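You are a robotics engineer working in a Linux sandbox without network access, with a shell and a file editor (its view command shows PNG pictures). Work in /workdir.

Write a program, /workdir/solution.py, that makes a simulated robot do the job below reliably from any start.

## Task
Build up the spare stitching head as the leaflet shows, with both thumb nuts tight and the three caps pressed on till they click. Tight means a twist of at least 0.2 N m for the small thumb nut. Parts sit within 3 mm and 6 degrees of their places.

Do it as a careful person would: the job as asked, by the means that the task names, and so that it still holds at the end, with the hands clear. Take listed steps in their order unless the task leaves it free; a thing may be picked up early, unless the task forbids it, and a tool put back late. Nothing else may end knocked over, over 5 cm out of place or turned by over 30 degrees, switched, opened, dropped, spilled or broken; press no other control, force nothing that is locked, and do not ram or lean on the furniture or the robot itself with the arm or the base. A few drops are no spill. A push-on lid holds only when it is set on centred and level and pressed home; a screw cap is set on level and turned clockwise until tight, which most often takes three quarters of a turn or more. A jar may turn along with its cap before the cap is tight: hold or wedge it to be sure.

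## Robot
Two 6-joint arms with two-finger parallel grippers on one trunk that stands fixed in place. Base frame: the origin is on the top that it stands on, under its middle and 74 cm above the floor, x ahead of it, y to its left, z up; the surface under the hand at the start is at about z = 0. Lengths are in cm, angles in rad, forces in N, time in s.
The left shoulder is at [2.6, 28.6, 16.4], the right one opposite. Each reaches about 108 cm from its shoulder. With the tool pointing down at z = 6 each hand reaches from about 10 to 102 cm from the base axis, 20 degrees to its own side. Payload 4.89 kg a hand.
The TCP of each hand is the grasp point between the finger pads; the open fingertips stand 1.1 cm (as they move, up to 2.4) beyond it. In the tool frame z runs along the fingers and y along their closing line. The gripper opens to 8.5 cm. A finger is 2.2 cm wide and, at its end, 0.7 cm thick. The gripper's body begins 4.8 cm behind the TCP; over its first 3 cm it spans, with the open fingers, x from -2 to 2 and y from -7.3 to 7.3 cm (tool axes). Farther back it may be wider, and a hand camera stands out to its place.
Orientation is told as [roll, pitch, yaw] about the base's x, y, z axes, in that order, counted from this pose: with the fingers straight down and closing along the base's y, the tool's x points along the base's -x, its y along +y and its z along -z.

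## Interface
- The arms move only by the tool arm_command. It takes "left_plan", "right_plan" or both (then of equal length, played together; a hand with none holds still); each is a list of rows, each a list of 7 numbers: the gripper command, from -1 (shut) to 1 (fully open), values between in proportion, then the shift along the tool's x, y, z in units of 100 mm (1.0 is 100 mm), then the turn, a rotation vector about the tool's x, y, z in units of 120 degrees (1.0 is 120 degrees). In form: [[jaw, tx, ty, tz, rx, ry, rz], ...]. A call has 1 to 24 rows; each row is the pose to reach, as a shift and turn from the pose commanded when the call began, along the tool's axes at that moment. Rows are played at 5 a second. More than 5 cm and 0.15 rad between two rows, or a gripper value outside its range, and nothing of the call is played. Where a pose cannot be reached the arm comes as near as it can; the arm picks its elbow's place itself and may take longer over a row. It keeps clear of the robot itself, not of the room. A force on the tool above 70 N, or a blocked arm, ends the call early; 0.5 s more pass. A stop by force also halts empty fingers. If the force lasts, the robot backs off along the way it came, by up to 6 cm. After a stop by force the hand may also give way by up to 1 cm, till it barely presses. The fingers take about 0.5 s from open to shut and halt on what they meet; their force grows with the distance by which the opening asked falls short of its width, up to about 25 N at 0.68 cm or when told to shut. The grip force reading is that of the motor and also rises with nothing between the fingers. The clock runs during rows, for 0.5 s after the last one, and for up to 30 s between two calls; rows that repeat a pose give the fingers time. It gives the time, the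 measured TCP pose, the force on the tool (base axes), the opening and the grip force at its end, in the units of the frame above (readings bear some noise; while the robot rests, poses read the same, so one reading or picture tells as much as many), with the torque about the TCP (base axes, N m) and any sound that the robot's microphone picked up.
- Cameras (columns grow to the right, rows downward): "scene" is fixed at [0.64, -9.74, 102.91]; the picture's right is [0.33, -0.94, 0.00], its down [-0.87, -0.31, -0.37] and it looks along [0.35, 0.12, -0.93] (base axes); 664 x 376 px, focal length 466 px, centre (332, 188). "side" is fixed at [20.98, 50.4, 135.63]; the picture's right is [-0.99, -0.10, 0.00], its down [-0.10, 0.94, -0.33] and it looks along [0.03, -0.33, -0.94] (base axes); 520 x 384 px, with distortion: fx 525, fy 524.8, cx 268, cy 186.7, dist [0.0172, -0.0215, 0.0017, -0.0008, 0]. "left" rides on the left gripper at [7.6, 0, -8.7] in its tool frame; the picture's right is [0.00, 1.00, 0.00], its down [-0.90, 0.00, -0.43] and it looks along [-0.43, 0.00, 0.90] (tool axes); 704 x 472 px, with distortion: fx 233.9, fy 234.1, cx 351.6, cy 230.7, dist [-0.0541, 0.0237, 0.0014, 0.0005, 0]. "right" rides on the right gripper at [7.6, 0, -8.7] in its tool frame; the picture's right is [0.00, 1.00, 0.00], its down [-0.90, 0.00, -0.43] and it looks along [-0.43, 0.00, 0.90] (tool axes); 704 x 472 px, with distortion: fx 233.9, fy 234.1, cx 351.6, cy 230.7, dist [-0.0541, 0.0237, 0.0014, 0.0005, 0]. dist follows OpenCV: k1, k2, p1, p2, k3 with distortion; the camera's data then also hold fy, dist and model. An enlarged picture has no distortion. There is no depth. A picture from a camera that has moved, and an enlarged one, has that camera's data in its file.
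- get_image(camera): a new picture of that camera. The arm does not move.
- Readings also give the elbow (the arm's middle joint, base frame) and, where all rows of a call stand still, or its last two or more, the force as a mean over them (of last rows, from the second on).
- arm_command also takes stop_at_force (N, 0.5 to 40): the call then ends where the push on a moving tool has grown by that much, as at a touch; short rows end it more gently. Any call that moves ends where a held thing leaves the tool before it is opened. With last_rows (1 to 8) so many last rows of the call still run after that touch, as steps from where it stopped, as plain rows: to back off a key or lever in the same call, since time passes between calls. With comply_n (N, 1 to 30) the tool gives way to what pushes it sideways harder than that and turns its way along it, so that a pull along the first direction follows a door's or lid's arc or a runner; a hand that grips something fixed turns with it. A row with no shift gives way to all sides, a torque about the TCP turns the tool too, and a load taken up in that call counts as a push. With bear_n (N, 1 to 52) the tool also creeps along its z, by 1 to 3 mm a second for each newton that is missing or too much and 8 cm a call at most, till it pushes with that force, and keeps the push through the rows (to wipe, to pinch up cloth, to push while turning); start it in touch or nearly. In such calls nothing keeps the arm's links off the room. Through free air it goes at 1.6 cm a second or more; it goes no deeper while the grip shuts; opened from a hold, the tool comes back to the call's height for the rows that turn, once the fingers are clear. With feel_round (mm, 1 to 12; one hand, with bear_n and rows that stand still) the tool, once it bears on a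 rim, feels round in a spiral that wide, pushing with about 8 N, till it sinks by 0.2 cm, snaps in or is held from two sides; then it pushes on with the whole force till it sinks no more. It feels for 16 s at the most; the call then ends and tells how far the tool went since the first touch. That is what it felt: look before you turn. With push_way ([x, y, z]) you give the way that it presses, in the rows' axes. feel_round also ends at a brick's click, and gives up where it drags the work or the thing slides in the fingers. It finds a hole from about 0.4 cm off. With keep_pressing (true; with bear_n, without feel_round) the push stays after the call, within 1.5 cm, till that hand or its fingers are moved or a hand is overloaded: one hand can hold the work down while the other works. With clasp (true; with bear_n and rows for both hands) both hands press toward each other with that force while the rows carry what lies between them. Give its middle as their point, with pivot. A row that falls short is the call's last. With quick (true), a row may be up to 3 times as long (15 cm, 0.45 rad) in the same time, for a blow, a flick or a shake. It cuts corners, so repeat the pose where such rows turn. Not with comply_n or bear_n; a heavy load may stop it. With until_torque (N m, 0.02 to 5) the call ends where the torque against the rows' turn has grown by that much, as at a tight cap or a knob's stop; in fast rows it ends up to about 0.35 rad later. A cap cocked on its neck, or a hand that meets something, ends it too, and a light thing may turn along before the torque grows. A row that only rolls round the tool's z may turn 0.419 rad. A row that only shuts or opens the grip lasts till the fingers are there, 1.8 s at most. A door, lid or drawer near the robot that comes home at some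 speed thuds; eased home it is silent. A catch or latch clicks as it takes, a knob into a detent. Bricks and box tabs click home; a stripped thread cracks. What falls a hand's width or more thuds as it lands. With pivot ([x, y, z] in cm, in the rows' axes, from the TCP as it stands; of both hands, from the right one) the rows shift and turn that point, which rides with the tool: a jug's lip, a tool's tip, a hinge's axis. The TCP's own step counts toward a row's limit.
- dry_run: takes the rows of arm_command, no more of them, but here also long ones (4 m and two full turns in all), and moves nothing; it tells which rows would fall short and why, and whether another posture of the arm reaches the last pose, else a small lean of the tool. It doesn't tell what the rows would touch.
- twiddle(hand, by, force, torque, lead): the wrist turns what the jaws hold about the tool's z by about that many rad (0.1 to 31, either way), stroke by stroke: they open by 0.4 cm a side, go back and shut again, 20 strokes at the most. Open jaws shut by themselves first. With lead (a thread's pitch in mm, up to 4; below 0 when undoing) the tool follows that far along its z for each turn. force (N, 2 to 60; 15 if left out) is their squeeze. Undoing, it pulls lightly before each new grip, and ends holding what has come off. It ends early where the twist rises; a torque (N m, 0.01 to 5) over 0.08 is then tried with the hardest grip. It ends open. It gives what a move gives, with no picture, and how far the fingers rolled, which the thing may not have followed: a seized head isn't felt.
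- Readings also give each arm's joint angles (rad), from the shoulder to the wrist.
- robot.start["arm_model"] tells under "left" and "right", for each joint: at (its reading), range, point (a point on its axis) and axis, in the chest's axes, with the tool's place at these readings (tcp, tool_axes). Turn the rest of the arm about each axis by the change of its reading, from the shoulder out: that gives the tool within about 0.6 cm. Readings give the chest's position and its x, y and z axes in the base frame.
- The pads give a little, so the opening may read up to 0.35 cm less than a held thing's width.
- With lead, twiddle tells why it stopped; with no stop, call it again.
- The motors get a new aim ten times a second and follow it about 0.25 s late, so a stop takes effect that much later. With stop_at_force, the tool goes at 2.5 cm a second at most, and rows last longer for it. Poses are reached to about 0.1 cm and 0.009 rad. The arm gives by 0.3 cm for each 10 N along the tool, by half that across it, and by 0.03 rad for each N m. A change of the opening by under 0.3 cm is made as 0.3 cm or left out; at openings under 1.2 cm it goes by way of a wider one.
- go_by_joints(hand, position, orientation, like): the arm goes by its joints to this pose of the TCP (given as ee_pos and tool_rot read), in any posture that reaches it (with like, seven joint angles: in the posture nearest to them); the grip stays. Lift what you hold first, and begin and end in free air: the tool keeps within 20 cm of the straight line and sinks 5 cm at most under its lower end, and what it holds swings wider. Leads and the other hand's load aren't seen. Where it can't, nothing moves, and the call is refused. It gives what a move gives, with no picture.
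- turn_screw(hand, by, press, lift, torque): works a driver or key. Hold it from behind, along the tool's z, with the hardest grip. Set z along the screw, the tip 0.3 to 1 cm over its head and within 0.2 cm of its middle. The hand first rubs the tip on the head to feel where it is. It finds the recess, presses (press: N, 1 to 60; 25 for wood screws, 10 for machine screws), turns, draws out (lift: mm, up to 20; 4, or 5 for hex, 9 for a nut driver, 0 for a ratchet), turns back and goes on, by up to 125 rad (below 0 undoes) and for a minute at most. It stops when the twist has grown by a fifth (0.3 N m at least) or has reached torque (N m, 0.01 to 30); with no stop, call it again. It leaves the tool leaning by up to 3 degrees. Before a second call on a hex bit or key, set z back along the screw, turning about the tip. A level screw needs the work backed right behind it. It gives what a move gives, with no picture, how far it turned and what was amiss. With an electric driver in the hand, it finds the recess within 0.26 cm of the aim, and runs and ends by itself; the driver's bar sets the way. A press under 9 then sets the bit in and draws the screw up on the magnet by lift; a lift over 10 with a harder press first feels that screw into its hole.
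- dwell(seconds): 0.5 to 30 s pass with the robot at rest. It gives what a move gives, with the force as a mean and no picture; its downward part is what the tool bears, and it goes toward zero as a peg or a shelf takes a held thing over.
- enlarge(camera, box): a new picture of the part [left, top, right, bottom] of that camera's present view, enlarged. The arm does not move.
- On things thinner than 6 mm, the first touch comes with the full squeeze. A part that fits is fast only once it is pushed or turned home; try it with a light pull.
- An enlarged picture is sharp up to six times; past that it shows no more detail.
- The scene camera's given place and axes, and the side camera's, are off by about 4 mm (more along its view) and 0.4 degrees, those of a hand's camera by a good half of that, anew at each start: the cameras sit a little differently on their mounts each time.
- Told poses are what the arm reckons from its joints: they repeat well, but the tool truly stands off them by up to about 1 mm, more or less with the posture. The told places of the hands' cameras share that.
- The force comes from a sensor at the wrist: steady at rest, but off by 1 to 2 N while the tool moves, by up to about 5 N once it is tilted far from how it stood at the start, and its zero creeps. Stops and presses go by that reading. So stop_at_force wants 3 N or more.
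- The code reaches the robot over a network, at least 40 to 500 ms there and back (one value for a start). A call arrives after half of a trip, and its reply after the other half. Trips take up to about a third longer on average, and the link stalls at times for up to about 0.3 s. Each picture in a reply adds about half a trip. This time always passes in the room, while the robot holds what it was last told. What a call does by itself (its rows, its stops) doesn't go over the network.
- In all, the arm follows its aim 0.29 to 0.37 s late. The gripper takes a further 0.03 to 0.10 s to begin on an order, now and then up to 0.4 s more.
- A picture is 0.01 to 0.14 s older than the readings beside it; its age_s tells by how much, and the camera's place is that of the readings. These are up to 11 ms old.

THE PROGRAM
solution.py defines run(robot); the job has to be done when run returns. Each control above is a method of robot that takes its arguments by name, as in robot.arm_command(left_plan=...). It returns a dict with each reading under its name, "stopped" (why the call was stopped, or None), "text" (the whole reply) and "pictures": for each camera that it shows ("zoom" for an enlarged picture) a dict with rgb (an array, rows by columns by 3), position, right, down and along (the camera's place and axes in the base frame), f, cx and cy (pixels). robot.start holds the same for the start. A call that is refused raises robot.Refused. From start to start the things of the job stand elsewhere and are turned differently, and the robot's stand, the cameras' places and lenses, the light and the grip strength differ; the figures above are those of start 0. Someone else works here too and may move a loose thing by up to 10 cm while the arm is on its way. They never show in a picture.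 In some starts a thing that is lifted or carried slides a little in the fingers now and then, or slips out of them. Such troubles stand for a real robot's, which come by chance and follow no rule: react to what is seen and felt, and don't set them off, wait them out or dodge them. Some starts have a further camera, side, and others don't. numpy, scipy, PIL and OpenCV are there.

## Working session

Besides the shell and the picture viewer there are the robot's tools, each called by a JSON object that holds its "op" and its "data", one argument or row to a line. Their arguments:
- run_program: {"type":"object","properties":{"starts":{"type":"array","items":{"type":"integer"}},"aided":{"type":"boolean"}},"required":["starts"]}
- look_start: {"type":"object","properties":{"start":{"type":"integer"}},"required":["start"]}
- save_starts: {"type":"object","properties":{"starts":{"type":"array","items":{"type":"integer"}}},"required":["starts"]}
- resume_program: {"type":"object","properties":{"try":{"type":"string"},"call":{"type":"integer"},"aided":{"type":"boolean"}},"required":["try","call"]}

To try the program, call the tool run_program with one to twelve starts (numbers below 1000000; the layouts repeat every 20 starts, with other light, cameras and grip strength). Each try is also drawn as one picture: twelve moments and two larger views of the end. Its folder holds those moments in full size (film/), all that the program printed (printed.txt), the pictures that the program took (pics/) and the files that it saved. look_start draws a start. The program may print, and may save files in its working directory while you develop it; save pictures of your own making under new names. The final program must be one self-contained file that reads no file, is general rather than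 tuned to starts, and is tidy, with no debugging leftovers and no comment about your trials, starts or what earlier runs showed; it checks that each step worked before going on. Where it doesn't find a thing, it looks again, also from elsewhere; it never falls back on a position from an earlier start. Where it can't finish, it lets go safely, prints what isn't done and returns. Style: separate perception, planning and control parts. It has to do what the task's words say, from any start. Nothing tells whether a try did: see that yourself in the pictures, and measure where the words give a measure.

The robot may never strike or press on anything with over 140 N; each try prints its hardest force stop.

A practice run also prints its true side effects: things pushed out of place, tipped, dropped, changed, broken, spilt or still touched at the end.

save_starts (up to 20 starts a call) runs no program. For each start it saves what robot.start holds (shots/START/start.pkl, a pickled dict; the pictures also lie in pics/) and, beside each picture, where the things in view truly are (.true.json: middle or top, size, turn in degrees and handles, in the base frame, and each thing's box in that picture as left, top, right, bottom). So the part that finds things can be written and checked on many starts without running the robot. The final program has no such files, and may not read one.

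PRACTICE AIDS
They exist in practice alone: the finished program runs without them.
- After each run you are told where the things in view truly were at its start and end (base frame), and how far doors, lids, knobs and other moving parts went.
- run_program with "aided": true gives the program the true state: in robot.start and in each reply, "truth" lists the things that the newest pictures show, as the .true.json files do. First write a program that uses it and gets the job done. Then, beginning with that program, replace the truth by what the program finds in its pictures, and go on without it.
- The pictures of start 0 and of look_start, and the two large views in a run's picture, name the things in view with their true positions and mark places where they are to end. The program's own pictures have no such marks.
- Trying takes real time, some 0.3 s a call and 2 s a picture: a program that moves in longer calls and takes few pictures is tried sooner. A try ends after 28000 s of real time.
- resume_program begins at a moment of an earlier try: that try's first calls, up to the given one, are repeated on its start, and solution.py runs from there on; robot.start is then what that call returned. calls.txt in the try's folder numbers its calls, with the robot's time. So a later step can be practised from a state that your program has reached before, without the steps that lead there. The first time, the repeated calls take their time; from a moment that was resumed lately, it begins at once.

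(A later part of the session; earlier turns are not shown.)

```bash
cd /workdir; cat src/i_job.py
```

```text
# ======================================================================================
# Control: the job
# ======================================================================================

SURVEY_PLACES = {"right": [(45, -24), (19, -17), (31, 6)], "left": [(19, 20), (45, 8), (47, 38), (31, 38)]}
SURVEY_SHIFTS = [(0, 0), (-4, -7), (2, 7), (-7, 2)]
NUT_PITCH = 1.0
NUT_TORQUES = (0.3, 0.3, 0.3, 0.3, 0.27, 0.27, 0.25, 0.25)  # a weak grip slips before it reaches the higher ones


class Assembler:
    """Carries out the leaflet's steps with one hand at a time, while the other is parked overhead."""

    def __init__(self, robot):
        self.scene, readings = Scene(), dict(robot.start)
        self.hands = [Hand(robot, side, readings, self.scene) for side in ("right", "left")]
        self.hand = None
        self.part = self.held = None
        self.surveys, self.stale = 0, True

    # ---- the two arms ----

    def hands_in_turn(self):
        return sorted(self.hands, key=lambda hand: hand is not self.hand)

    def rest(self):
        """Bring both hands up and to their own sides."""
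        for hand in self.hands_in_turn():
            hand.gap = MAX_OPENING
            if hand.aim[2, 3] < 20:
                hand.travel(hand.arm.stance(0.4, 47, 20))
            via = [hand.arm.stance(0.45, 47, 42)] if hand.aim[2, 3] > 55 else []
            hand.go(*via, hand.arm.stance(0.1, 47, 42))
        self.hand = None

    def use(self, hand):
        if hand is not self.hand:
            self.rest()
            for other in self.hands:
                if other is not hand:
                    other.go(other.arm.stance(0.45, 47, 42), other.arm.stance(1.05, 37, 64))
            self.hand = hand

    def hand_for(self, part, step):
        """The hand that has the part and its seat best within reach; the one at work if that will do."""
        def strain(hand):
            spans = [math.dist(point[:2], hand.arm.base[:2]) for point in (part.centre, self.scene.seat_of(step)[:3, 3])]
            return sum(max(0, 29 - span, span - 84) for span in spans) + (hand is not self.hand)

        hands = [hand for hand in self.hands if hand.calibrated and hand not in part.beyond]
        if not hands:
            raise Trouble(f"neither hand can get at the {part.kind.name}")
        return min(hands, key=strain)

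    # ---- looking ----

    def survey(self):
        """Look over the whole table from high up, each time from somewhat different places."""
        shift, views = SURVEY_SHIFTS[self.surveys % len(SURVEY_SHIFTS)], {}
        self.surveys += 1
        for hand in self.hands_in_turn():
            self.use(hand)
            views[hand] = hand.look_down(np.array(SURVEY_PLACES[hand.side], float) + shift)
        self.scene.update_setting([top for hand in views for top in hand.top_views(views[hand])])
        for hand in self.hands_in_turn():
            if not hand.calibrated:
                self.use(hand)
                self.calibrate(hand)
        self.scene.update_parts([top for hand in views for top in hand.top_views(views[hand])])
        self.stale = False

    def calibrate(self, hand):
        """Find how the camera sits on the hand, by looking at the body with the wrist turned four ways."""
        scene, views = self.scene, []
        for roll, along in ((-2.2, 0), (-0.7, 5), (0.8, -5), (2.3, 0)):
            point = apply(scene.body, [along, 0, DECK])
            heading = hand.arm.wrist(tool_pose(point, 0))[1]
            try:
                hand.travel(tool_pose([*point[:2], 15], heading + roll))
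            except OutOfReach:
                continue
            views.append(hand.look_at(point, 2.0))
        if len(views) >= 3:
            agreement, body, mount = calibrate(views, scene.body, placed(scene.fitted, scene.body))
            if agreement < 0.6:
                raise Trouble("the body is not where it was seen")
            scene.body, hand.mount, hand.calibrated = body, mount, True

    def close_views(self, kind, point):
        return self.hand.look_twice(point, 3.2 if kind.radius > 3 else 5.0)

    def relocate(self, part):
        """Measure a loose part's pose from close by."""
        hand, scene = self.hand, self.scene
        hand.gap = 6.0
        found = locate(part.kind, part.frame, self.close_views(part.kind, part.centre), hand.wood, scene.assembly())
        if found.score < 0.5:
            scene.mistaken.append(part)
            raise Trouble(f"the {part.kind.name} is not where it was seen")
        part.frame = found.frame

    def check_hold(self, width):
        """Make sure that the part is still in the fingers, and see how it sits there."""
        hand, kind = self.hand, self.part.kind
        if hand.opening < min(width - 0.5, 0.75 * width):
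            raise Trouble(f"the {kind.name} has left the fingers")
        view = hand.look_at(apply(hand.pose @ self.held, kind.centre), 2.2 if kind.radius > 3 else 4.5)
        held, borne = measure_hold(kind, self.held, view)
        if borne < 0.45:
            raise Trouble(f"the {kind.name} does not sit in the fingers as it should")
        self.held = held
        self.part.frame = hand.pose @ held

    # ---- handling ----

    def pick(self, part, grip):
        hand = self.hand
        hand.gap = grip.gap
        hand.travel(grip.tool)
        hand.sink(grip.tool, 1.2)
        miss = (inverse(grip.tool) @ hand.pose)[:3, 3]
        if np.linalg.norm(miss) > 0.4:
            raise Trouble(f"the fingers met something on the way to the {part.kind.name}")
        hand.set_gap(0.0)
        if not -0.4 < hand.opening - grip.width < 0.25:
            hand.set_gap(grip.gap)
            raise Trouble(f"the fingers did not close on the {part.kind.name}")
        self.part, self.held = part, pose(-miss * [1, 0, 1]) @ inverse(grip.tool) @ part.frame
        hand.rise()

    def let_go(self, gap):
        self.part.frame = self.hand.pose @ self.held
        self.hand.set_gap(gap)
        self.part = self.held = None

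    def put_down(self, width, axis):
        """Lay the held part on a free spot, with its axis in the given direction."""
        hand, part = self.hand, self.part
        grip = hand.planner().laying(part, self.held, width, axis)
        if grip is None:
            raise Trouble(f"there is no room to put the {part.kind.name} down")
        hand.travel(grip.tool)
        hand.sink(shifted(grip.tool, -0.3 * UP), 1.2)
        self.let_go(grip.gap)
        hand.rise()
        part.frame[2, 3] += BOARD_TOP + part.kind.rest_height(part.frame[:3, :3]) - part.centre[2]
        part.beyond.clear()

    def insert(self, step, width):
        """Bring the held part over its seat, take aim there and lower it, feeling for the way if it stops short."""
        hand, scene, part, planner = self.hand, self.scene, self.part, self.hand.planner()
        for _ in range(4):
            for looks in range(4):
                grip = planner.seating(step, part, self.held, width)
                if grip is None:
                    raise Trouble(f"the {part.kind.name} cannot go on as it is held")
                far, turned = apart(above(grip.tool), hand.aim)
                if looks and far < 0.4 and turned < 0.03:
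                    break
                hand.travel(grip.tool)
                self.take_aim(step, width)
            home = scene.seat_of(step)[2, 3] + step.loose
            hand.go(above(grip.tool))
            hand.sink(shifted(grip.tool, -0.45 * UP), step.missed + 1.1)
            for _ in range(3):
                before = self.foot_height()
                if before > home + 0.17:
                    hand.feel_round()
                if self.foot_height() > before - 0.2:
                    break
            if self.foot_height() < home + min(0.45, (step.missed - step.loose) / 2) and hand.opening > 0.75 * width:
                return grip.gap
            hand.rise()
        raise Trouble(f"the {part.kind.name} does not go on")

    def foot_height(self):
        return (self.hand.pose @ self.held)[2, 3]

    def take_aim(self, step, width):
        hand, scene = self.hand, self.scene
        self.check_hold(width)
        view = hand.look_at(scene.seat_of(step)[:3, 3], 2.0)
        body, borne = measure_body(scene.body, view, [*placed(scene.fitted, scene.body), self.part.solid])
        if borne < 0.55:
            raise Trouble("the body is not where it was seen")
        scene.body = body

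    def press_cap(self, step):
        """Press on the cap with the shut fingertips, harder each time, until it clicks."""
        hand = self.hand
        top = self.scene.seat_of(step)[:3, 3] + (step.kind.height + step.loose + finger_reach(0.0)) * UP
        touch = tool_pose(top, yaw_and_lean(hand.aim)[0])
        hand.go(shifted(hand.aim, 2.0 * UP), shifted(touch, 1.0 * UP), step=1.5)
        hand.set_gap(0.0)
        for force in (25, 38, 50):
            hand.sink(shifted(touch, -0.6 * UP), 2.0)
            hand.press(force)
            if hand.snapped:
                return
        raise Trouble(f"the {step.kind.name} did not click")

    def tighten_nut(self, step):
        """Spin the nut down its stud until the twist shows that it is tight."""
        hand, seat = self.hand, self.scene.seat_of(step)[:3, 3]
        grasp = seat + (step.kind.tip + finger_reach(step.kind.width)) * UP
        start = tool_pose(grasp + step.loose * UP, yaw_and_lean(hand.aim)[0])
        far, turned = apart(start, hand.pose)
        if far > 0.22 or turned > 0.02:
            hand.set_gap(step.kind.width + 0.8)
            hand.go(start, step=0.3)
        for torque in NUT_TORQUES:
            said = hand.twiddle(by=16, force=15, torque=torque, lead=NUT_PITCH)["stopped"] or ""
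            reached = re.search(r"about ([\d.]+) N m", said)
            if "torque asked" in said or reached and float(reached[1]) >= torque - 0.04:
                return
            if hand.pose[2, 3] < grasp[2] - 0.2:
                hand.go(pose([*hand.aim[:2, 3], grasp[2] + 0.1], hand.aim[:3, :3]))
        raise Trouble("the thumb nut did not get tight")

    def inspect(self, step, part):
        """Look whether the part sits in its seat, and if so count it as fitted."""
        hand, scene, kind = self.hand, self.scene, step.kind
        seat = scene.seat_of(step)
        if not kind.keyed and seat[:3, 0] @ part.frame[:3, 0] < 0:
            seat = seat @ pose(axes=turn_z(np.pi))
        hand.gap = 6.0
        views, others = self.close_views(kind, apply(seat, kind.centre)), scene.assembly()
        frame = scan(kind.shape, seat, views, lattice(0.3, 0.3, 0.2, 0.05), others)[0]
        frame = fit(kind.shape, frame, views, [0.2, 0.2, 0.2, 0.03, 0.03, 0.05], (0.1, 0.07, 0.05, 0.03), others)
        off = inverse(seat) @ frame
        rise = np.abs(apply(off, kind.skin) - kind.skin)[:, 2].max()
        seated = math.hypot(*off[:2, 3]) < 0.3 and rise < 0.28 and tilt_of(off) < 0.1
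        if likeness(kind, frame, views, hand.wood, others) > 0.45 and seated:
            top = apply(off, [0, 0, kind.height])
            scene.loose.remove(part)
            scene.fitted[step] = inverse(scene.body) @ seat @ pose([*top[:2], 0], turn_z(yaw_of(off)))
        else:
            print(f"the {kind.name} does not sit right yet")

    # ---- the steps ----

    def attempt(self, step):
        """Take one part a stage further: onto its seat, or else to a better place and the better way up."""
        scene = self.scene
        if self.stale:
            self.survey()
        parts = [part for part in scene.loose if part.kind is step.kind]
        if not parts:
            raise Trouble(f"no {step.kind.name} was found")
        part = min(parts, key=lambda part: (len(part.beyond), math.dist(part.centre, scene.seat_of(step)[:3, 3])))
        hand = self.hand_for(part, step)
        self.use(hand)
        try:
            self.relocate(part)
            planner = hand.planner()
            grip = planner.plan_fitting(step, part)
            grip, axis = (grip, None) if grip else planner.plan_moving(part)
        except OutOfReach:
            part.beyond.add(hand)
            return
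        self.pick(part, grip)
        if axis is not None:
            self.part.frame = hand.pose @ self.held
            self.put_down(grip.width, axis)
            return
        hand.snapped = False
        gap = self.insert(step, grip.width)
        if step.finish == "screw":
            self.tighten_nut(step)
        self.let_go(max(gap, hand.gap))
        if step.finish == "press" and not hand.snapped:
            self.press_cap(step)
        hand.rise()
        self.inspect(step, part)

    def recover(self):
        """Get the working hand empty and clear."""
        hand = self.hand
        if hand is None:
            return
        try:
            if self.part and hand.gap == 0 and hand.opening > 0.5:
                hand.rise()
                self.part.frame = hand.pose @ self.held
                axis = self.part.frame[:3, 2]
                self.put_down(round(hand.opening, 1), UP * np.sign(axis[2]) if abs(axis[2]) > 0.7 else unit(axis * [1, 1, 0]))
        except Trouble as trouble:
            print(trouble)
            hand.sink(pose([*hand.aim[:2, 3], 2.5], hand.aim[:3, :3]), 0.5)
        self.part = self.held = None
        hand.set_gap(min(hand.opening + 0.8, MAX_OPENING))
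        hand.rise()

    def carry_out(self, step):
        for _ in range(12):
            try:
                self.attempt(step)
            except Trouble as trouble:
                print(f"{trouble}; looking again")
                self.stale = True
                self.clear_up(self.recover)
            if step in self.scene.fitted:
                print(f"fitted the {step.kind.name}")
                return True
        return False

    @staticmethod
    def clear_up(action):
        try:
            action()
        except Trouble as trouble:
            print(trouble)


def run(robot):
    assembler = Assembler(robot)
    for step in LEAFLET_STEPS:
        if not assembler.carry_out(step):
            break
    assembler.clear_up(assembler.rest)
    missing = [step.kind.name for step in LEAFLET_STEPS if step not in assembler.scene.fitted]
    print(f"not done: {', '.join(missing)}" if missing else "the stitching head is built up")
```

```bash
cd /workdir; cat src/f_kin.py src/g_plan.py
```

```text
# ======================================================================================
# Planning: the arms' reach
# ======================================================================================

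def tool_pose(position, yaw, lean=(0.0, 0.0)):
    """The tool pointing down, turned by yaw, then leant by a level rotation vector."""
    return pose(position, turn([lean[0], lean[1], 0.0]) @ turn_z(yaw) @ TOOL_DOWN)


def yaw_and_lean(tool):
    swing = turn_between(-UP, tool[:3, 2])
    return yaw_of(swing.T @ tool[:3, :3] @ TOOL_DOWN), turn_of(swing)[:2]


def line(start, goal, step, extra_spin=0.0):
    """Poses on the straight way from start to goal, no more than a row apart."""
    (yaw, lean), (end_yaw, end_lean) = yaw_and_lean(start), yaw_and_lean(goal)
    spin = wrapped(end_yaw - yaw) + extra_spin
    shift = goal[:3, 3] - start[:3, 3]
    count = max(1, math.ceil(np.linalg.norm(shift) / step), math.ceil((abs(spin) + math.dist(lean, end_lean)) / 0.14))
    return [tool_pose(start[:3, 3] + shift * t, yaw + spin * t, lean + (end_lean - lean) * t)
            for t in np.arange(1, count + 1) / count]


class Arm:
    """The links of one arm, elbow up, as they follow from the tool's pose."""

    def __init__(self, start, side):
        model = start["arm_model"][side]
        points, across = np.array(model["point"]) + start["chest position"], np.array(model["axis"][1])
        in_plane = points - np.outer(points @ across, across)
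        self.sign = 1.0 if side == "left" else -1.0
        self.base = points[0]
        self.offset = abs((points[5] - points[0]) @ across)
        self.upper, self.fore = math.dist(in_plane[1], in_plane[3]), math.dist(in_plane[3], in_plane[4])
        self.knuckle = abs((points[6] - points[5]) @ model["axis"][5])
        self.length = (np.array(model["tcp"]) + start["chest position"] - points[5]) @ model["tool_axes"][2]

    def axes(self, heading):
        """Forward and inward directions of the arm's plane."""
        cos, sin = math.cos(heading), math.sin(heading)
        return np.array([cos, sin, 0.0]), self.sign * np.array([sin, -cos, 0.0])

    def stance(self, inward_turn, radius, height):
        """The pose with the tool down and the wrist unrolled, given by the swing of the arm."""
        forward, inward = self.axes(-self.sign * inward_turn)
        place = self.base + radius * forward + self.offset * inward
        return tool_pose([*place[:2], height], -self.sign * inward_turn)

    def wrist(self, tool):
        """The wrist's middle, the arm's heading and the direction of the short link to the wrist."""
        centre = tool[:3, 3] - self.length * tool[:3, 2]
        dx, dy = (centre - self.base)[:2]
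        heading = math.atan2(dy, dx) + self.sign * math.asin(min(1.0, self.offset / math.hypot(dx, dy)))
        return centre, heading, self.sign * np.cross(self.axes(heading)[1], tool[:3, 2])

    def roll(self, tool):
        """The angle of the last joint."""
        link = self.wrist(tool)[2]
        return -self.sign * math.atan2(link @ tool[:3, 1], -link @ tool[:3, 0])

    def balls(self, tool):
        """Spheres (x, y, z, radius) round the elbow and wrist; None if the pose is out of reach."""
        centre, heading, link = self.wrist(tool)
        forward, inward = self.axes(heading)
        end = centre - self.knuckle * unit(link) - self.offset * inward
        span = math.dist(end, self.base)
        if not 16.0 < span < self.upper + self.fore - 1.0 or np.linalg.norm(link) < 0.3:
            return None
        lift = math.atan2((end - self.base) @ forward, end[2] - self.base[2])
        lift -= math.acos((span ** 2 + self.upper ** 2 - self.fore ** 2) / (2 * span * self.upper))
        elbow = self.base + self.upper * (math.sin(lift) * forward + math.cos(lift) * UP)
        return np.array([[*(elbow - 1.5 * inward), 6.5], [*(elbow + 14 * inward), 6.5], [*(elbow + end) / 2, 4.8],
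                         [*(end - 2 * inward), 4.8], [*(end + self.offset * inward), 5.5], [*centre, 6.0]])

    def route(self, start, waypoints, step):
        """Poses along straight lines, with the wrist rolling the way that keeps it in its range."""
        poses = []
        for goal in waypoints:
            leg = line(start, goal, step)
            rolls = np.unwrap([self.roll(frame) for frame in [start, *leg]])
            excess = self.roll(goal) - rolls[-1]
            poses += line(start, goal, step, self.sign * excess) if abs(excess) > 1 else leg
            start = goal
        return poses


# ======================================================================================
# Planning: what is where, and how to take hold of it
# ======================================================================================

TRAVEL_HEIGHT = 13.5
ROOM_BEHIND, ROOM_TO_THE_RIGHT = 19.5, 23.0   # how far beyond the board's edges the arms may swing


def above(tool):
    return pose([*tool[:2, 3], max(TRAVEL_HEIGHT, tool[2, 3])], tool[:3, :3])


class Scene:
    """What is known of the things on the table."""

    def __init__(self):
        self.board = self.body = self.bare = None
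        self.leaflet, self.loose, self.mistaken, self.fitted = [], [], [], {}

    def assembly(self):
        return [(BODY, self.body), *placed(self.fitted, self.body)]

    def solids(self, without=None):
        return [(TABLE, np.eye(4)), (BOARD, self.board), *self.leaflet, *self.assembly(),
                *(part.solid for part in self.loose if part is not without)]

    def ground(self, point):
        return BOARD_TOP if on_board(self.board, point) else 0.0

    def wanted(self, kind):
        return kind.count - sum(step.kind is kind for step in self.fitted)

    def update_setting(self, tops):
        """Find the board, the body and the leaflet in a survey."""
        board = find_board(tops)
        self.board = self.board if board is None else board
        if self.board is None:
            raise Trouble("the board was not found")
        self.leaflet = find_leaflet(tops, self.board) or self.leaflet
        self.body = find_body(tops, self.board, self.fitted)

    def update_parts(self, tops):
        """Find the loose parts and the bare stretches of the board in a survey."""
        self.bare = cv2.distanceTransform(np.uint8(~opened(~find_wood(tops), 0.3)), cv2.DIST_L2, 3) * PITCH
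        found = [part for top in tops for part in find_parts(top, self, [kind for kind in KINDS if self.wanted(kind)])]
        for part in found:
            part.score *= 0.8 ** sum(other.kind is part.kind and math.dist(other.centre, part.centre) < 2.0
                                     for other in self.mistaken)
        self.loose = []
        for part in sorted(found, key=lambda part: -part.score):
            known = sum(other.kind is part.kind for other in self.loose)
            taken = any(clearance([a.solid], np.array([[*b.centre[:2], a.centre[2]]])) < 0.3
                        for other in self.loose for a, b in ((part, other), (other, part)))
            if part.score > 0.4 and known < self.wanted(part.kind) and not taken:
                self.loose.append(part)

    def seat_of(self, step):
        """The step's seat in the base frame, following the fitted parts that it goes on."""
        frames = {other.kind: frame for other, frame in self.fitted.items()}
        position, yaw = step.seat[:3, 3].copy(), yaw_of(step.seat)
        if step.kind is DRIVER:
            position[1], yaw = frames[BENDER][1, 3], wrapped(yaw_of(frames[BENDER]), np.pi)
        elif step.kind is LINK:
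            a, b = apply(frames[DRIVER], [*DRIVER_PIN, 0])[:2], apply(frames[CRANK], [*CRANK_PIN, 0])[:2]
            position[:2], yaw = (a + b) / 2, math.atan2(*(b - a)[::-1])
        elif step.kind is CRANK_CAP:
            position[:2] = apply(frames[CRANK], [*CRANK_PIN, 0])[:2]
        elif step.kind is SWIVEL:
            position[:2] = frames[PLATE][:2, 3]
        return self.body @ pose(position, turn_z(yaw))

    def admits(self, arm, tool):
        """Whether the arm's links and the gripper keep off the table, the leaflet and the walls in this pose."""
        balls = arm.balls(tool)
        if balls is None:
            return False
        if self.board is None:
            return True
        local, radii = apply(inverse(self.board), balls[:, :3]), balls[:, 3]
        return ((local[:, 0] + radii < BOARD_SIZE[0] / 2 + ROOM_BEHIND).all()
                and (radii - local[:, 1] < BOARD_SIZE[1] / 2 + ROOM_TO_THE_RIGHT).all()
                and (local[:, 2] - radii > 10.0).all()
                and clearance(self.leaflet, balls[:, :3], 8.0) > 7.5
                and clearance(self.leaflet, apply(tool, gripper_points(4.0)[::3])) > 0.3)

    def free_spots(self, part):
        """Places on the bare board with room to put the part down, the best first."""
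        points, room = GRID[::14, ::14].reshape(-1, 3), np.minimum(self.bare[::14, ::14].ravel(), 8.0)
        for other in self.loose:
            if other is not part:
                room = np.minimum(room, np.linalg.norm(points - other.centre, axis=1) - other.kind.radius)
        merit = room - 0.06 * np.linalg.norm(points - part.centre, axis=1) - 0.08 * np.abs(points[:, 1]) + 0.05 * points[:, 0]
        spots = []
        for index in np.argsort(-merit):
            if room[index] > part.kind.width / 2 + 1.5 and all(math.dist(points[index], spot) > 7 for spot in spots):
                spots.append(points[index])
        return spots[:6]


@dataclass
class Grip:
    """A pose of the tool with the fingers round a part."""
    tool: np.ndarray
    width: float
    gap: float
    cost: float


class Planner:
    """Chooses grips for one arm; confirm asks the robot whether it can reach a pose."""

    def __init__(self, scene, arm, confirm):
        self.scene, self.arm, self.confirm = scene, arm, confirm
        self.answers = {}

    def reaches(self, tool):
        key = (*tool[:3, 3].round(0), *tool[:3, :3].round(1).ravel())
        if key not in self.answers:
            self.answers[key] = self.confirm(tool)
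        return self.answers[key]

    def rate(self, tool, width, part, margins, lifts):
        """The best grip at or a little over this pose in which nothing else is touched; None if there is none."""
        if tool[2, 2] > -0.5 or abs(self.arm.roll(tool)) > 2.8 or not self.scene.admits(self.arm, tool):
            return None
        solids, grips = self.scene.solids(part), []
        for margin in margins:
            points = apply(tool, np.vstack([gripper_points(width), gripper_points(width + margin)]))
            lift = next((lift for lift in lifts if clearance(solids, points + lift * UP, 0.1) > 0.06), None)
            if lift is not None:
                room = clearance(solids, points + (lift + 0.45) * UP, 0.55)
                cost = 2 * lift - 3 * min(room, margin / 2 + 0.15) + 0.1 * self.arm.roll(tool) ** 2
                grips.append(Grip(shifted(tool, lift * UP), width, width + margin, cost))
                if room > 0.5:
                    break
        return min(grips, key=lambda grip: grip.cost, default=None)

    def ranked(self, choices, part, margins, lifts, handicap=0.0):
        grips = list(filter(None, (self.rate(tool, width, part, margins, lifts) for tool, width in choices)))
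        for grip in grips:
            grip.cost += handicap
        return sorted(grips, key=lambda grip: grip.cost)

    def first_reached(self, grips):
        return next((grip for grip in grips if self.reaches(grip.tool)), None)

    def square_grips(self, part):
        """Grips with the fingers along the part's own upright, as it has to be held to go on; off centre if need be."""
        kind, grips = part.kind, []
        spins = np.arange(24) * np.pi / 12 if kind.round else (0, np.pi)
        depth = [0, 0, kind.tip + finger_reach(kind.width)]
        for aside in (0.0, 0.35, 0.7) if kind.radius < 3 else (0.0, 0.7, 1.4):
            choices = [(part.frame @ pose(depth, turn_z(spin) @ TOOL_DOWN) @ pose([x, 0, 0]), kind.width)
                       for spin in spins for x in {aside, -aside}]
            grips += self.ranked(choices, part, (1.4, 0.8, 0.5), (0.0, 0.12, 0.24), aside)
            if sum(grip.cost < -0.9 for grip in grips) > len(spins) / 4:
                break
        return sorted(grips, key=lambda grip: grip.cost)

    def slanted_grips(self, part):
        """Grips across a round part that is not upright, with the tool leaning so that it can turn the part over."""
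        kind, axis = part.kind, part.frame[:3, 2]
        azimuths = np.arange(12) * np.pi / 6 if abs(axis[2]) > 0.98 else math.atan2(axis[1], axis[0]) + np.array([0, np.pi])
        ways = [(apply(part.frame, [0, 0, kind.waist]), azimuth, lean, kind.width)
                for azimuth in azimuths for lean in (0.0, 0.6, -0.6, 0.97, -0.97)]
        if abs(axis[2]) < 0.3:
            ways += [(part.centre, azimuth + np.pi / 2, 0.0, kind.height) for azimuth in azimuths]
        choices = [(pose(point, turn_z(azimuth) @ turn_y(lean) @ TOOL_DOWN)
                    @ pose([0, 0, (0.3 if lean else 0.45) - finger_reach(width)]), width) for point, azimuth, lean, width in ways]
        return self.ranked(choices, part, (1.4, 0.8, 0.5), (0.0, 0.12, 0.24, 0.36))

    def seating(self, step, part, held, width):
        """The tool's pose that brings the part, held so, into the step's seat; None if there is no room."""
        kind, seat = step.kind, self.scene.seat_of(step)
        if kind.round:
            first = -yaw_of(seat @ inverse(held)) + yaw_of(self.scene.body)
            spins = first + np.arange(24) * np.pi / 12
        else:
            spins = (0, np.pi)[:2 - kind.keyed]
        choices = [(seat @ pose(axes=turn_z(spin)) @ inverse(held), width) for spin in spins]
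        return self.first_reached(self.ranked(choices, part, (0.9, 0.6), (0.0, 0.1, 0.2, 0.3, 0.4)))

    def laying(self, part, held, width, axis):
        """The tool's pose that puts the part on a free spot, with its axis turned to the given direction."""
        kind = part.kind
        axes = turn_between(part.frame[:3, 2], axis) @ part.frame[:3, :3]
        for spot in self.scene.free_spots(part):
            centre = spot + UP * kind.rest_height(axes)
            frames = [kind.posed(centre, turn_z(yaw) @ axes) for yaw in np.arange(12) * np.pi / 6]
            frames = [frame for frame in frames if clearance(self.scene.solids(part)[2:], apply(frame, kind.skin)) > 0.8
                      and on_board(self.scene.board, apply(frame, kind.skin), 0.5).all()]
            choices = [(frame @ inverse(held), width) for frame in frames]
            grip = self.first_reached(self.ranked(choices, part, (1.0,), np.arange(7) * 0.12))
            if grip:
                return grip
        return None

    def plan_fitting(self, step, part):
        """A grip from which the part can go straight to its seat."""
        for grip in self.square_grips(part):
            if self.reaches(grip.tool):
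                if self.seating(step, part, inverse(grip.tool) @ part.frame, grip.width):
                    return grip
                if part.kind.round:
                    break
        return None

    def plan_moving(self, part):
        """A grip and the direction for the part's axis that leave it on a free spot, as near to upright as can be."""
        axis = part.frame[:3, 2]
        grips = self.square_grips(part)
        if part.kind.round and axis[2] < 0.98:
            grips += self.slanted_grips(part)
        ways = []
        for grip in grips:
            level = unit(np.cross(grip.tool[:3, 1], UP))
            targets = [UP, unit(axis * [1, 1, 0])] if abs(axis[2]) < 0.7 else [UP] if axis[2] > 0 else [level, -level, -UP]
            for target in targets:
                pointing = turn_between(axis, target) @ grip.tool[:3, 2]
                if pointing[2] < -0.5:
                    ways.append((grip.cost - 10 * target[2] + 2 * pointing[2], grip, target))
        for _, grip, target in sorted(ways, key=lambda way: way[0]):
            if self.reaches(grip.tool) and self.laying(part, inverse(grip.tool) @ part.frame, grip.width, target):
                return grip, target
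        raise OutOfReach(f"no way to take hold of the {part.kind.name}")

    def viewpoint(self, point, now, other_eye=None):
        """A pose for a close look at the point, well apart from the other eye if there is one."""
        choices = []
        for yaw in yaw_and_lean(now)[0] + np.arange(12) * np.pi / 6:
            for aside in (0.0, 4.0, -4.0):
                tool = tool_pose([*point[:2], max(TRAVEL_HEIGHT, point[2] + 8)], yaw) @ pose([0, aside, 0])
                distinct = other_eye is None or math.dist(apply(tool, CAMERA_PLACE), other_eye) > 9.0
                if distinct and abs(self.arm.roll(tool)) < 2.8 and self.scene.admits(self.arm, tool):
                    choices.append((apart(tool, now)[1] + 0.3 * abs(aside) + 0.3 * self.arm.roll(tool) ** 2, tool))
        for _, tool in sorted(choices, key=lambda choice: choice[0]):
            if self.reaches(tool):
                return tool
        raise OutOfReach("no way to look there")
```

```bash
cd /workdir; cat src/h_control.py; cat exp/dbg.py; cat exp/lc.py; cat exp/lg.sh; ls runs | tail -30
```

```text
# ======================================================================================
# Control: one arm
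# ======================================================================================

GIVE = 0.035  # cm that the arm yields along the tool for each newton


class Hand:
    """One arm with its gripper and camera, moved by absolute poses of the TCP."""

    def __init__(self, robot, side, readings, scene):
        self.robot, self.side, self.readings, self.scene = robot, side, readings, scene
        self.arm = Arm(robot.start, side)
        self.mount, self.calibrated, self.wood = np.eye(4), False, None
        self.lens = robot.start["pictures"][side]
        self.camera = inverse(self.pose) @ self.view(self.lens).told
        self.aim, self.gap = self.pose, MAX_OPENING
        self.snapped = False

    def read(self, name):
        return np.array(self.readings[f"{self.side}_{name}"], float)

    @property
    def pose(self):
        return pose(self.read("ee_pos"), Rotation.from_euler("xyz", self.read("tool_rot")).as_matrix() @ TOOL_DOWN)

    @property
    def opening(self):
        return float(self.read("opening"))

    def note(self, reply):
        """Keep the newest readings and sounds, and correct the estimate of the commanded pose by the measured one."""
        self.readings.update({key: value for key, value in reply.items() if key.startswith(("left_", "right_"))})
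        self.snapped |= bool(re.search(r"heard:.*(snap|click)", reply["text"]))
        far, turned = apart(self.aim, self.pose)
        share = 1.0 if reply["stopped"] or far > 0.3 or turned > 0.02 else 0.3
        lag = inverse(self.aim) @ self.pose
        self.aim = self.aim @ pose(share * lag[:3, 3], turn(share * turn_of(lag[:3, :3])))
        return reply

    def rows(self, poses):
        jaw = float(np.clip(2 * self.gap / MAX_OPENING - 1, -1, 1))
        rows, swing = [], np.zeros(3)
        for step in inverse(self.aim) @ np.array(poses):
            short = turn_of(step[:3, :3])
            swing = min(short, short - 2 * np.pi * unit(short), key=lambda way: math.dist(way, swing))
            rows.append([jaw, *map(float, step[:3, 3] / 10), *map(float, swing / (2 * np.pi / 3))])
        return rows

    def play(self, poses, **options):
        """Go through the poses, in as many calls as it takes; gives the last reply."""
        while True:
            count = 1
            while count < min(len(poses), 24) and apart(self.aim, poses[count])[1] < 2.6:
                count += 1
            try:
                reply = self.robot.arm_command(**{f"{self.side}_plan": self.rows(poses[:count])}, **options)
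            except self.robot.Refused as refusal:
                raise Trouble(f"a move was refused: {refusal}") from refusal
            goal, poses = poses[count - 1], poses[count:]
            self.aim = goal
            self.note(reply)
            if reply["stopped"] or not poses or apart(self.pose, goal)[0] > 1.5:
                return reply
            poses = line(self.aim, poses[0], 4.0) + poses[1:]

    def go(self, *waypoints, step=3.5):
        """Move through free air and come to rest."""
        for route in (waypoints, waypoints[-1:]):
            poses = self.arm.route(self.aim, route, step)
            reply = self.play(poses + poses[-1:])
            far, turned = apart(self.pose, waypoints[-1])
            if far < 0.25 and turned < 0.01 or reply["stopped"] or far > 2.5:
                break
        if reply["stopped"] or far > 0.6 or turned > 0.03:
            raise Trouble(f"the {self.side} hand did not get there: {reply['stopped'] or 'out of reach'}")

    def way_to(self, goal):
        """Waypoints over everything on the table to above the goal, if both the scene and the robot allow them."""
        for detour in ([], [self.arm.stance(0.5, 48, 20)]):
            waypoints = [above(self.aim), *detour, above(goal)]
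            poses = self.arm.route(self.aim, [*waypoints, goal], 4.0)
            picks = [poses[i] for i in np.unique(np.linspace(0, len(poses) - 1, 22).round().astype(int))]
            if all(self.scene.admits(self.arm, tool) for tool in picks[2:]):
                try:
                    if "fall short" not in self.robot.dry_run(**{f"{self.side}_plan": self.rows(picks)})["text"]:
                        return waypoints
                except self.robot.Refused:
                    pass
        return None

    def planner(self):
        return Planner(self.scene, self.arm, lambda tool: self.way_to(tool) is not None)

    def travel(self, goal):
        waypoints = self.way_to(goal)
        if waypoints is None:
            raise OutOfReach(f"the {self.side} hand has no clear way there")
        self.go(*waypoints, step=3.0)

    def rise(self):
        self.go(shifted(self.aim, 0.8 * UP), above(shifted(self.aim, 0.8 * UP)), step=2.0)

    def sink(self, goal, slow_from):
        """Go straight down to the goal, slowly over the last stretch; tells whether something stopped the hand."""
        poses = line(self.aim, goal, 0.14)
        if self.aim[2, 3] > goal[2, 3] + slow_from:
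            turning_point = shifted(goal, slow_from * UP)
            poses = line(self.aim, turning_point, 0.5) + line(turning_point, goal, 0.14)
        return bool(self.play(poses + poses[-1:], stop_at_force=5)["stopped"])

    def feel_round(self):
        self.play([self.aim] * 3, bear_n=10, feel_round=3.5)
        self.aim = self.pose

    def press(self, force):
        """Bear down with this force for a moment, then ease off."""
        reply = self.play([self.aim] * 14, bear_n=force)
        bottom = self.aim = self.pose
        if not reply["stopped"]:
            self.aim = shifted(bottom, -GIVE * force * UP)
        self.play(line(self.aim, shifted(bottom, 0.3 * UP), 0.5) + [shifted(bottom, 0.3 * UP)])

    def twiddle(self, **options):
        try:
            reply = self.note(self.robot.twiddle(hand=self.side, **options))
        except self.robot.Refused as refusal:
            raise Trouble(f"turning was refused: {refusal}") from refusal
        self.aim, self.gap = self.pose, self.opening
        return reply

    def set_gap(self, gap):
        self.gap = gap
        self.play([self.aim] * 4)

    def view(self, picture):
        return View(picture, self.mount, self.pose, self.opening)

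    def look_at(self, point, zoom):
        """An enlarged picture with the point as near to its middle as can be."""
        x, y, z = apply(inverse(self.pose @ self.camera @ self.mount), point)
        ray = np.array([x, y]) / max(z, 1.0)
        pixel = ray * (1 + self.lens["dist"][0] * min(ray @ ray, 1.0)) * self.lens["f"] + [self.lens["cx"], self.lens["cy"]]
        size = np.array(self.lens["rgb"].shape[1::-1])
        corner = np.clip(pixel - size / zoom / 2, 0, size - size / zoom)
        box = [int(value) for value in (*corner, *(corner + size / zoom))]
        return self.view(self.robot.enlarge(camera=self.side, box=box)["pictures"]["zoom"])

    def look_twice(self, point, zoom):
        """Close views of the point from two directions."""
        views, planner = [], self.planner()
        for _ in range(2):
            self.travel(planner.viewpoint(point, self.aim, views[0].eye if views else None))
            views.append(self.look_at(point, zoom))
        return views

    def look_down(self, places):
        """Views from high above those of the places that can be reached, with the camera looking straight down."""
        self.gap, views = MAX_OPENING, []
        for x, y in places:
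            try:
                self.travel(tool_pose([x + 3.2, y, 42], 0.0, (0.0, 0.44)))
            except OutOfReach:
                continue
            views.append(self.look_at([x, y, BOARD_TOP], 2.8))
        return views

    def top_views(self, views):
        """The views redrawn on the board's plane, by what is now known of this camera's place and colour cast."""
        for view in views:
            view.camera = view.told @ self.mount
        tops = [TopView(view) for view in views]
        if tops and self.wood is None:
            self.wood = np.median([top.wood for top in tops], axis=0)
        for top in tops:
            top.wood = self.wood
        return tops


import pickle,time,builtins,traceback
np.set_printoptions(precision=2,suppress=True,linewidth=170)
_log=open('log.txt','w');_rec=[];_st={'calls':0,'t':0,'truth':None,'t0':time.time()}
def _L(*a): builtins.print(f"[{_st['calls']:4d}]",*a,file=_log,flush=True)
def print(*a):
    _L('>>',*a)
    if not str(a[0]).startswith('fitted'): builtins.print(f"[{_st['calls']}]",str(a[0])[:150])
class _Robot:
    def __init__(s,r): s.r=r;s.start=r.start;s.Refused=r.Refused
    def __getattr__(s,n):
        def f(**k):
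            _st['calls']+=1;d=getattr(s.r,n)(**k)
            x=[l for l in d['text'].splitlines() if not l.startswith(('left_','right_','chest','time','right joints','left joints','every row'))]
            if n=='dry_run':
                if 'fall short' in d['text']: _L('   dry',d['text'][:150].replace('\n',' '))
            elif n not in('enlarge','get_image') and x: _L('  ',n,{a:b for a,b in k.items() if 'plan' not in a},' | '.join(x).replace("the force on the tool changed by as much as was asked; the commanded pose now lies on the row's line, as far along as the tool got",'FORCE').replace('; the commanded pose is now the measured one','')[:230])
            return d
        return f
def _slim(o):
    if isinstance(o,View):
        v=copy.copy(o);v.smoothed={};v.gripper=None;d=dict(v.__dict__);d['gap']=o.gripper.boxes[0][0][1]*2;return ('View',d)
    if isinstance(o,TopView): return ('Top',_slim(o.view),o.wood)
    if isinstance(o,Kind): return ('Kind',o.name)
    if isinstance(o,Shape): return ('Shape',next((k.name for k in KINDS if k.shape is o),'body'))
    if isinstance(o,(list,tuple)): return [_slim(x) for x in o]
    return o if isinstance(o,(np.ndarray,float,int,str)) else None
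def _dump(name,args): pickle.dump(_slim(args),open(f"{_st['calls']:04d}_{name}.pkl",'wb'))
def _wrap(name,show):
    f=globals()[name]
    def g(*a,**k):
        r=f(*a,**k);_dump(name,a);_L('  ',name,*show(r,*a));return r
    globals()[name]=g
_d=lambda r:np.degrees(turn_of(r))
_wrap('locate',lambda r,k,g,*a:(k.name,r.centre,'moved',r.centre-apply(g,k.centre),'tilt',round(np.degrees(tilt_of(r.frame))),'score',round(r.score,2)))
_wrap('measure_hold',lambda r,k,h,v:(apply(r[0],k.centre)-apply(h,k.centre),_d(r[0][:3,:3]@h[:3,:3].T),round(r[1],2)))
_wrap('measure_body',lambda r,b,*a:(r[0][:3,3]-b[:3,3],round(r[1],2)))
_cal=calibrate
def calibrate(*a):
    _dump('calibrate',a);r=_cal(*a);_L('   calibrate',round(r[0],2),r[1][:3,3],r[2][:3,3],_d(r[2][:3,:3]));return r
def _meth(cls,name,show,before=None):
    f=getattr(cls,name)
    def g(s,*a,**k):
        if before: before(s,*a)
        r=f(s,*a,**k);_L(*show(r,s,*a));return r
    setattr(cls,name,g)
_meth(Scene,'update_setting',lambda r,s,t:('setting',s.board[:2,3],s.body[:3,3],round(support(BODY,s.body,[max((top.view for top in t), key=lambda view: view.outline(BODY, s.body, spacing=0.5)[3].sum())],placed(s.fitted,s.body))[0],2)),lambda s,t:_dump('setting',[t]))
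_meth(Scene,'update_parts',lambda r,s,t:('survey body',s.body[:3,3],round(np.degrees(yaw_of(s.body))),'leaf',[(f[:2,3],np.array(sh.boxes[0])[:,1]) for sh,f in s.leaflet],'\n'+'; '.join(f'{p.kind.name} {p.centre[0]:.1f},{p.centre[1]:.1f} {p.score:.2f} t{np.degrees(tilt_of(p.frame)):.0f}' for p in sorted(s.loose,key=lambda p:p.kind.name))),lambda s,t:_dump('survey',[t]))
_meth(Assembler,'pick',lambda r,s,p,g:('  picked',s.hand.side,'gap',round(g.gap,1),'cost',round(g.cost,2),'lean',round(np.degrees(np.arccos(min(1,-g.tool[2,2])))),'op',s.hand.opening,'F',s.hand.read('grip_force'),'held',apply(s.held,p.kind.centre)))
_meth(Assembler,'insert',lambda r,s,st,w:('  inserted',(inverse(s.scene.seat_of(st))@s.hand.pose@s.held)[:3,3]))
_meth(Assembler,'put_down',lambda r,s,w,a:('  put down',s.hand.pose[:2,3],a))
_meth(Hand,'press',lambda r,s,F:('  pressed',F,s.pose[:3,3],s.snapped))
_lk=likeness
def likeness(k,f,views,*a):
    r=_lk(k,f,views,*a);_st['lk']=(r,f,views,k,a);return r
def _insp(r,s,st,p):
    v,f,views,k,a=_st['lk'];_dump('inspect',[k,f,views,*a])
    return '  inspect',st.kind.name,(inverse(s.scene.seat_of(st))@f)[:3,3],round(np.degrees(tilt_of(f)),1),round(v,2),round(time.time()-_st['t0'])
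_meth(Assembler,'inspect',_insp)
_run=run
def run(robot):
    try: _run(_Robot(robot))
    except Exception: _L(traceback.format_exc());raise
exec(open('/workdir/exp/lib.py').read())
import re,os
from multiprocessing import Pool
def one(a):
    cv2.setNumThreads(1)
    f,old,what=a
    if what=='locate':
        k,g,views,wood,others=unslim(pickle.load(open(f,'rb')))
        p=locate(k,g,views,wood,others);sc=p.score;fr=p.frame
    else:
        k,fr,views,wood,others=unslim(pickle.load(open(f,'rb')));sc=likeness(k,fr,views,wood,others)
    s=support(k.shape,fr,views,others)
    ims=[cv2.resize(draw(v,k.shape,fr,others,crop=k.radius+.8),(150,150),interpolation=cv2.INTER_AREA) for v in views]
    ims[0]=label(ims[0],f"{f.split('start')[1][:8]} {old:.2f}>{sc:.2f}");ims[1]=label(ims[1],f"{s[0]:.2f} {s[1]:.2f} c{colour_share(k,fr,views,wood):.2f}")
    return sc,np.hstack(ims)
what,lim=sys.argv[2],float(sys.argv[3]);jobs=[]
for d in sorted(glob.glob('/workdir/runs/'+sys.argv[1])):
    for l in open(d+'/log.txt'):
        m=re.match(r'\[ *(\d+)\] +locate.*score ([\d.]+)',l) if what=='locate' else re.match(r'\[ *(\d+)\] +inspect.* ([\d.]+) \d+$',l)
        if m and 0.1<float(m[2])<lim: jobs.append((f'{d}/{int(m[1]):04d}_{what}.pkl',float(m[2]),what))
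with Pool(2) as p: r=sorted(p.map(one,jobs),key=lambda x:x[0])
print(len(r),[round(float(x[0]),2) for x in r])
sheet([x[1] for x in r[:35]],'v/a.png',5,300)
#!/bin/bash
# lg.sh run_glob from to : compact log
awk -v a=${2:-0} -v b=${3:-99999} '/^\[/{n=substr($0,2,4)+0} n>=a&&n<=b' /workdir/runs/$1/log.txt | sed -e "s/arm_command {'stop_at_force': 5} stopped in row \([0-9]*\) (\(.\)[a-z]* hand): FORCE/touch r\1 \2/" -e "s/arm_command {'bear_n': 10, 'feel_round': 3.5} the [a-z]* tool went since the first touch:/feel/" -e "s/| stopped in row 3 ([a-z]* hand): it sank and bears again, or is held from two sides/ok/" -e "s/{'hand': '[a-z]*', 'by'/{/" -e 's/  */ /g' | cut -c1-${W:-420}
008_start101
008_start107
009_start101
009_start107
010_start100
010_start104
010_start109
010_start116
011_start107
012_start107
013_start127
014_start147
015_start103
016_start103
017_start200
017_start201
017_start207
017_start216
018_start202
018_start204
018_start205
018_start206
018_start208
018_start209
018_start210
018_start211
018_start213
018_start214
018_start220
018_start236
```

```bash
cd /workdir; export OMP_NUM_THREADS=1; time python3 exp/lc.py '01[78]_*' inspect 0.72; cat exp/lib.py
```

```text
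27 [0.48, 0.48, 0.49, 0.52, 0.53, 0.53, 0.54, 0.55, 0.55, 0.56, 0.56, 0.56, 0.56, 0.56, 0.56, 0.57, 0.58, 0.58, 0.58, 0.58, 0.59, 0.61, 0.62, 0.62, 0.64, 0.65, 0.66]
import pickle,glob,sys,time
SRC=sorted(glob.glob('/workdir/src/[a-z]_*.py'))
exec(compile("".join(open(f).read() for f in SRC),'lib','exec'))
NAMES={'black bender bar':'bender bar','blue driver bar':'driver bar','yellow crank arm':'crank arm','bronze drive link':'drive link','steel feed roller':'feed roller','white wire roller':'wire roller','green face plate':'face plate','wire swivel':'wire swivel','red crank cap':'crank cap','black roller cap':'roller cap','small thumb nut':'thumb nut'}
KN={k.name:k for k in KINDS}
def load(n):
    return pickle.load(open(f'/workdir/data/{n}.pkl','rb'))
def draw(view,shape,frame,others=(),crop=None,col=(255,0,255)):
    im=view.rgb.copy()
    _,px,_,w=view.outline(shape,frame,others,0.06)
    for p in px: cv2.circle(im,(int(round(p[0])),int(round(p[1]))),0,col,-1)
    if crop:
        c=view.project(frame[:3,3]+[0,0,.6]);r=int(crop*view.scale(frame[:3,3]))
        im=cv2.getRectSubPix(im,(2*r,2*r),(float(c[0]),float(c[1])))
    return im
def sheet(ims,name,cols=4,w=352):
    ims=[cv2.resize(i,(w,int(w*ims[0].shape[0]/ims[0].shape[1])),interpolation=cv2.INTER_AREA) for i in ims]
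    while len(ims)%cols: ims.append(ims[0]*0)
    cv2.imwrite(name,np.vstack([np.hstack(ims[i:i+cols]) for i in range(0,len(ims),cols)])[:,:,::-1])
import json
from PIL import Image
np.set_printoptions(precision=2,suppress=True,linewidth=170)
def unslim(o):
    if isinstance(o,tuple) and o and o[0]=='View':
        v=View.__new__(View);v.__dict__.update(o[1]);v.gripper=gripper_shape(o[1]['gap']);v.smoothed={};return v
    if isinstance(o,tuple) and o and o[0]=='Top':
        t=TopView(unslim(o[1]));t.wood=o[2];return t
    if isinstance(o,tuple) and o and o[0]=='Kind': return KN[o[1]]
    if isinstance(o,tuple) and o and o[0]=='Shape': return KN[o[1]].shape if o[1] in KN else BODY
    if isinstance(o,list): return [unslim(x) for x in o]
    return o
def rundir(n): return sorted(glob.glob(f'/workdir/runs/{int(n):03d}_*'))[0]+'/'
def pk(n,name): return unslim(pickle.load(open(glob.glob(rundir(n)+f'*{name}*.pkl')[0],'rb')))
def rd(name): return sorted(glob.glob(f'/workdir/runs/*{name}'))[-1]+'/'
def pk(run,name): return unslim(pickle.load(open(sorted(glob.glob(rd(run)+f'*{name}*.pkl'))[0],'rb')))
def scene_of(tops,nfit=0):
    s=Scene();s.fitted={st:st.seat for st in LEAFLET_STEPS[:nfit]};s.update_setting(tops);return s
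def crop(view,point,r,size=200):
    c=view.project(np.array(point,float));k=int(r*view.scale(np.array(point,float)))
    return cv2.resize(cv2.getRectSubPix(view.rgb,(2*k,2*k),(float(c[0]),float(c[1]))),(size,size),interpolation=cv2.INTER_CUBIC)
def label(im,t):
    im=im.copy();cv2.putText(im,t,(2,12),0,.42,(0,0,0),3);cv2.putText(im,t,(2,12),0,.42,(255,255,0),1);return im
real	0m0.994s
user	0m0.982s
sys	0m0.201s
```

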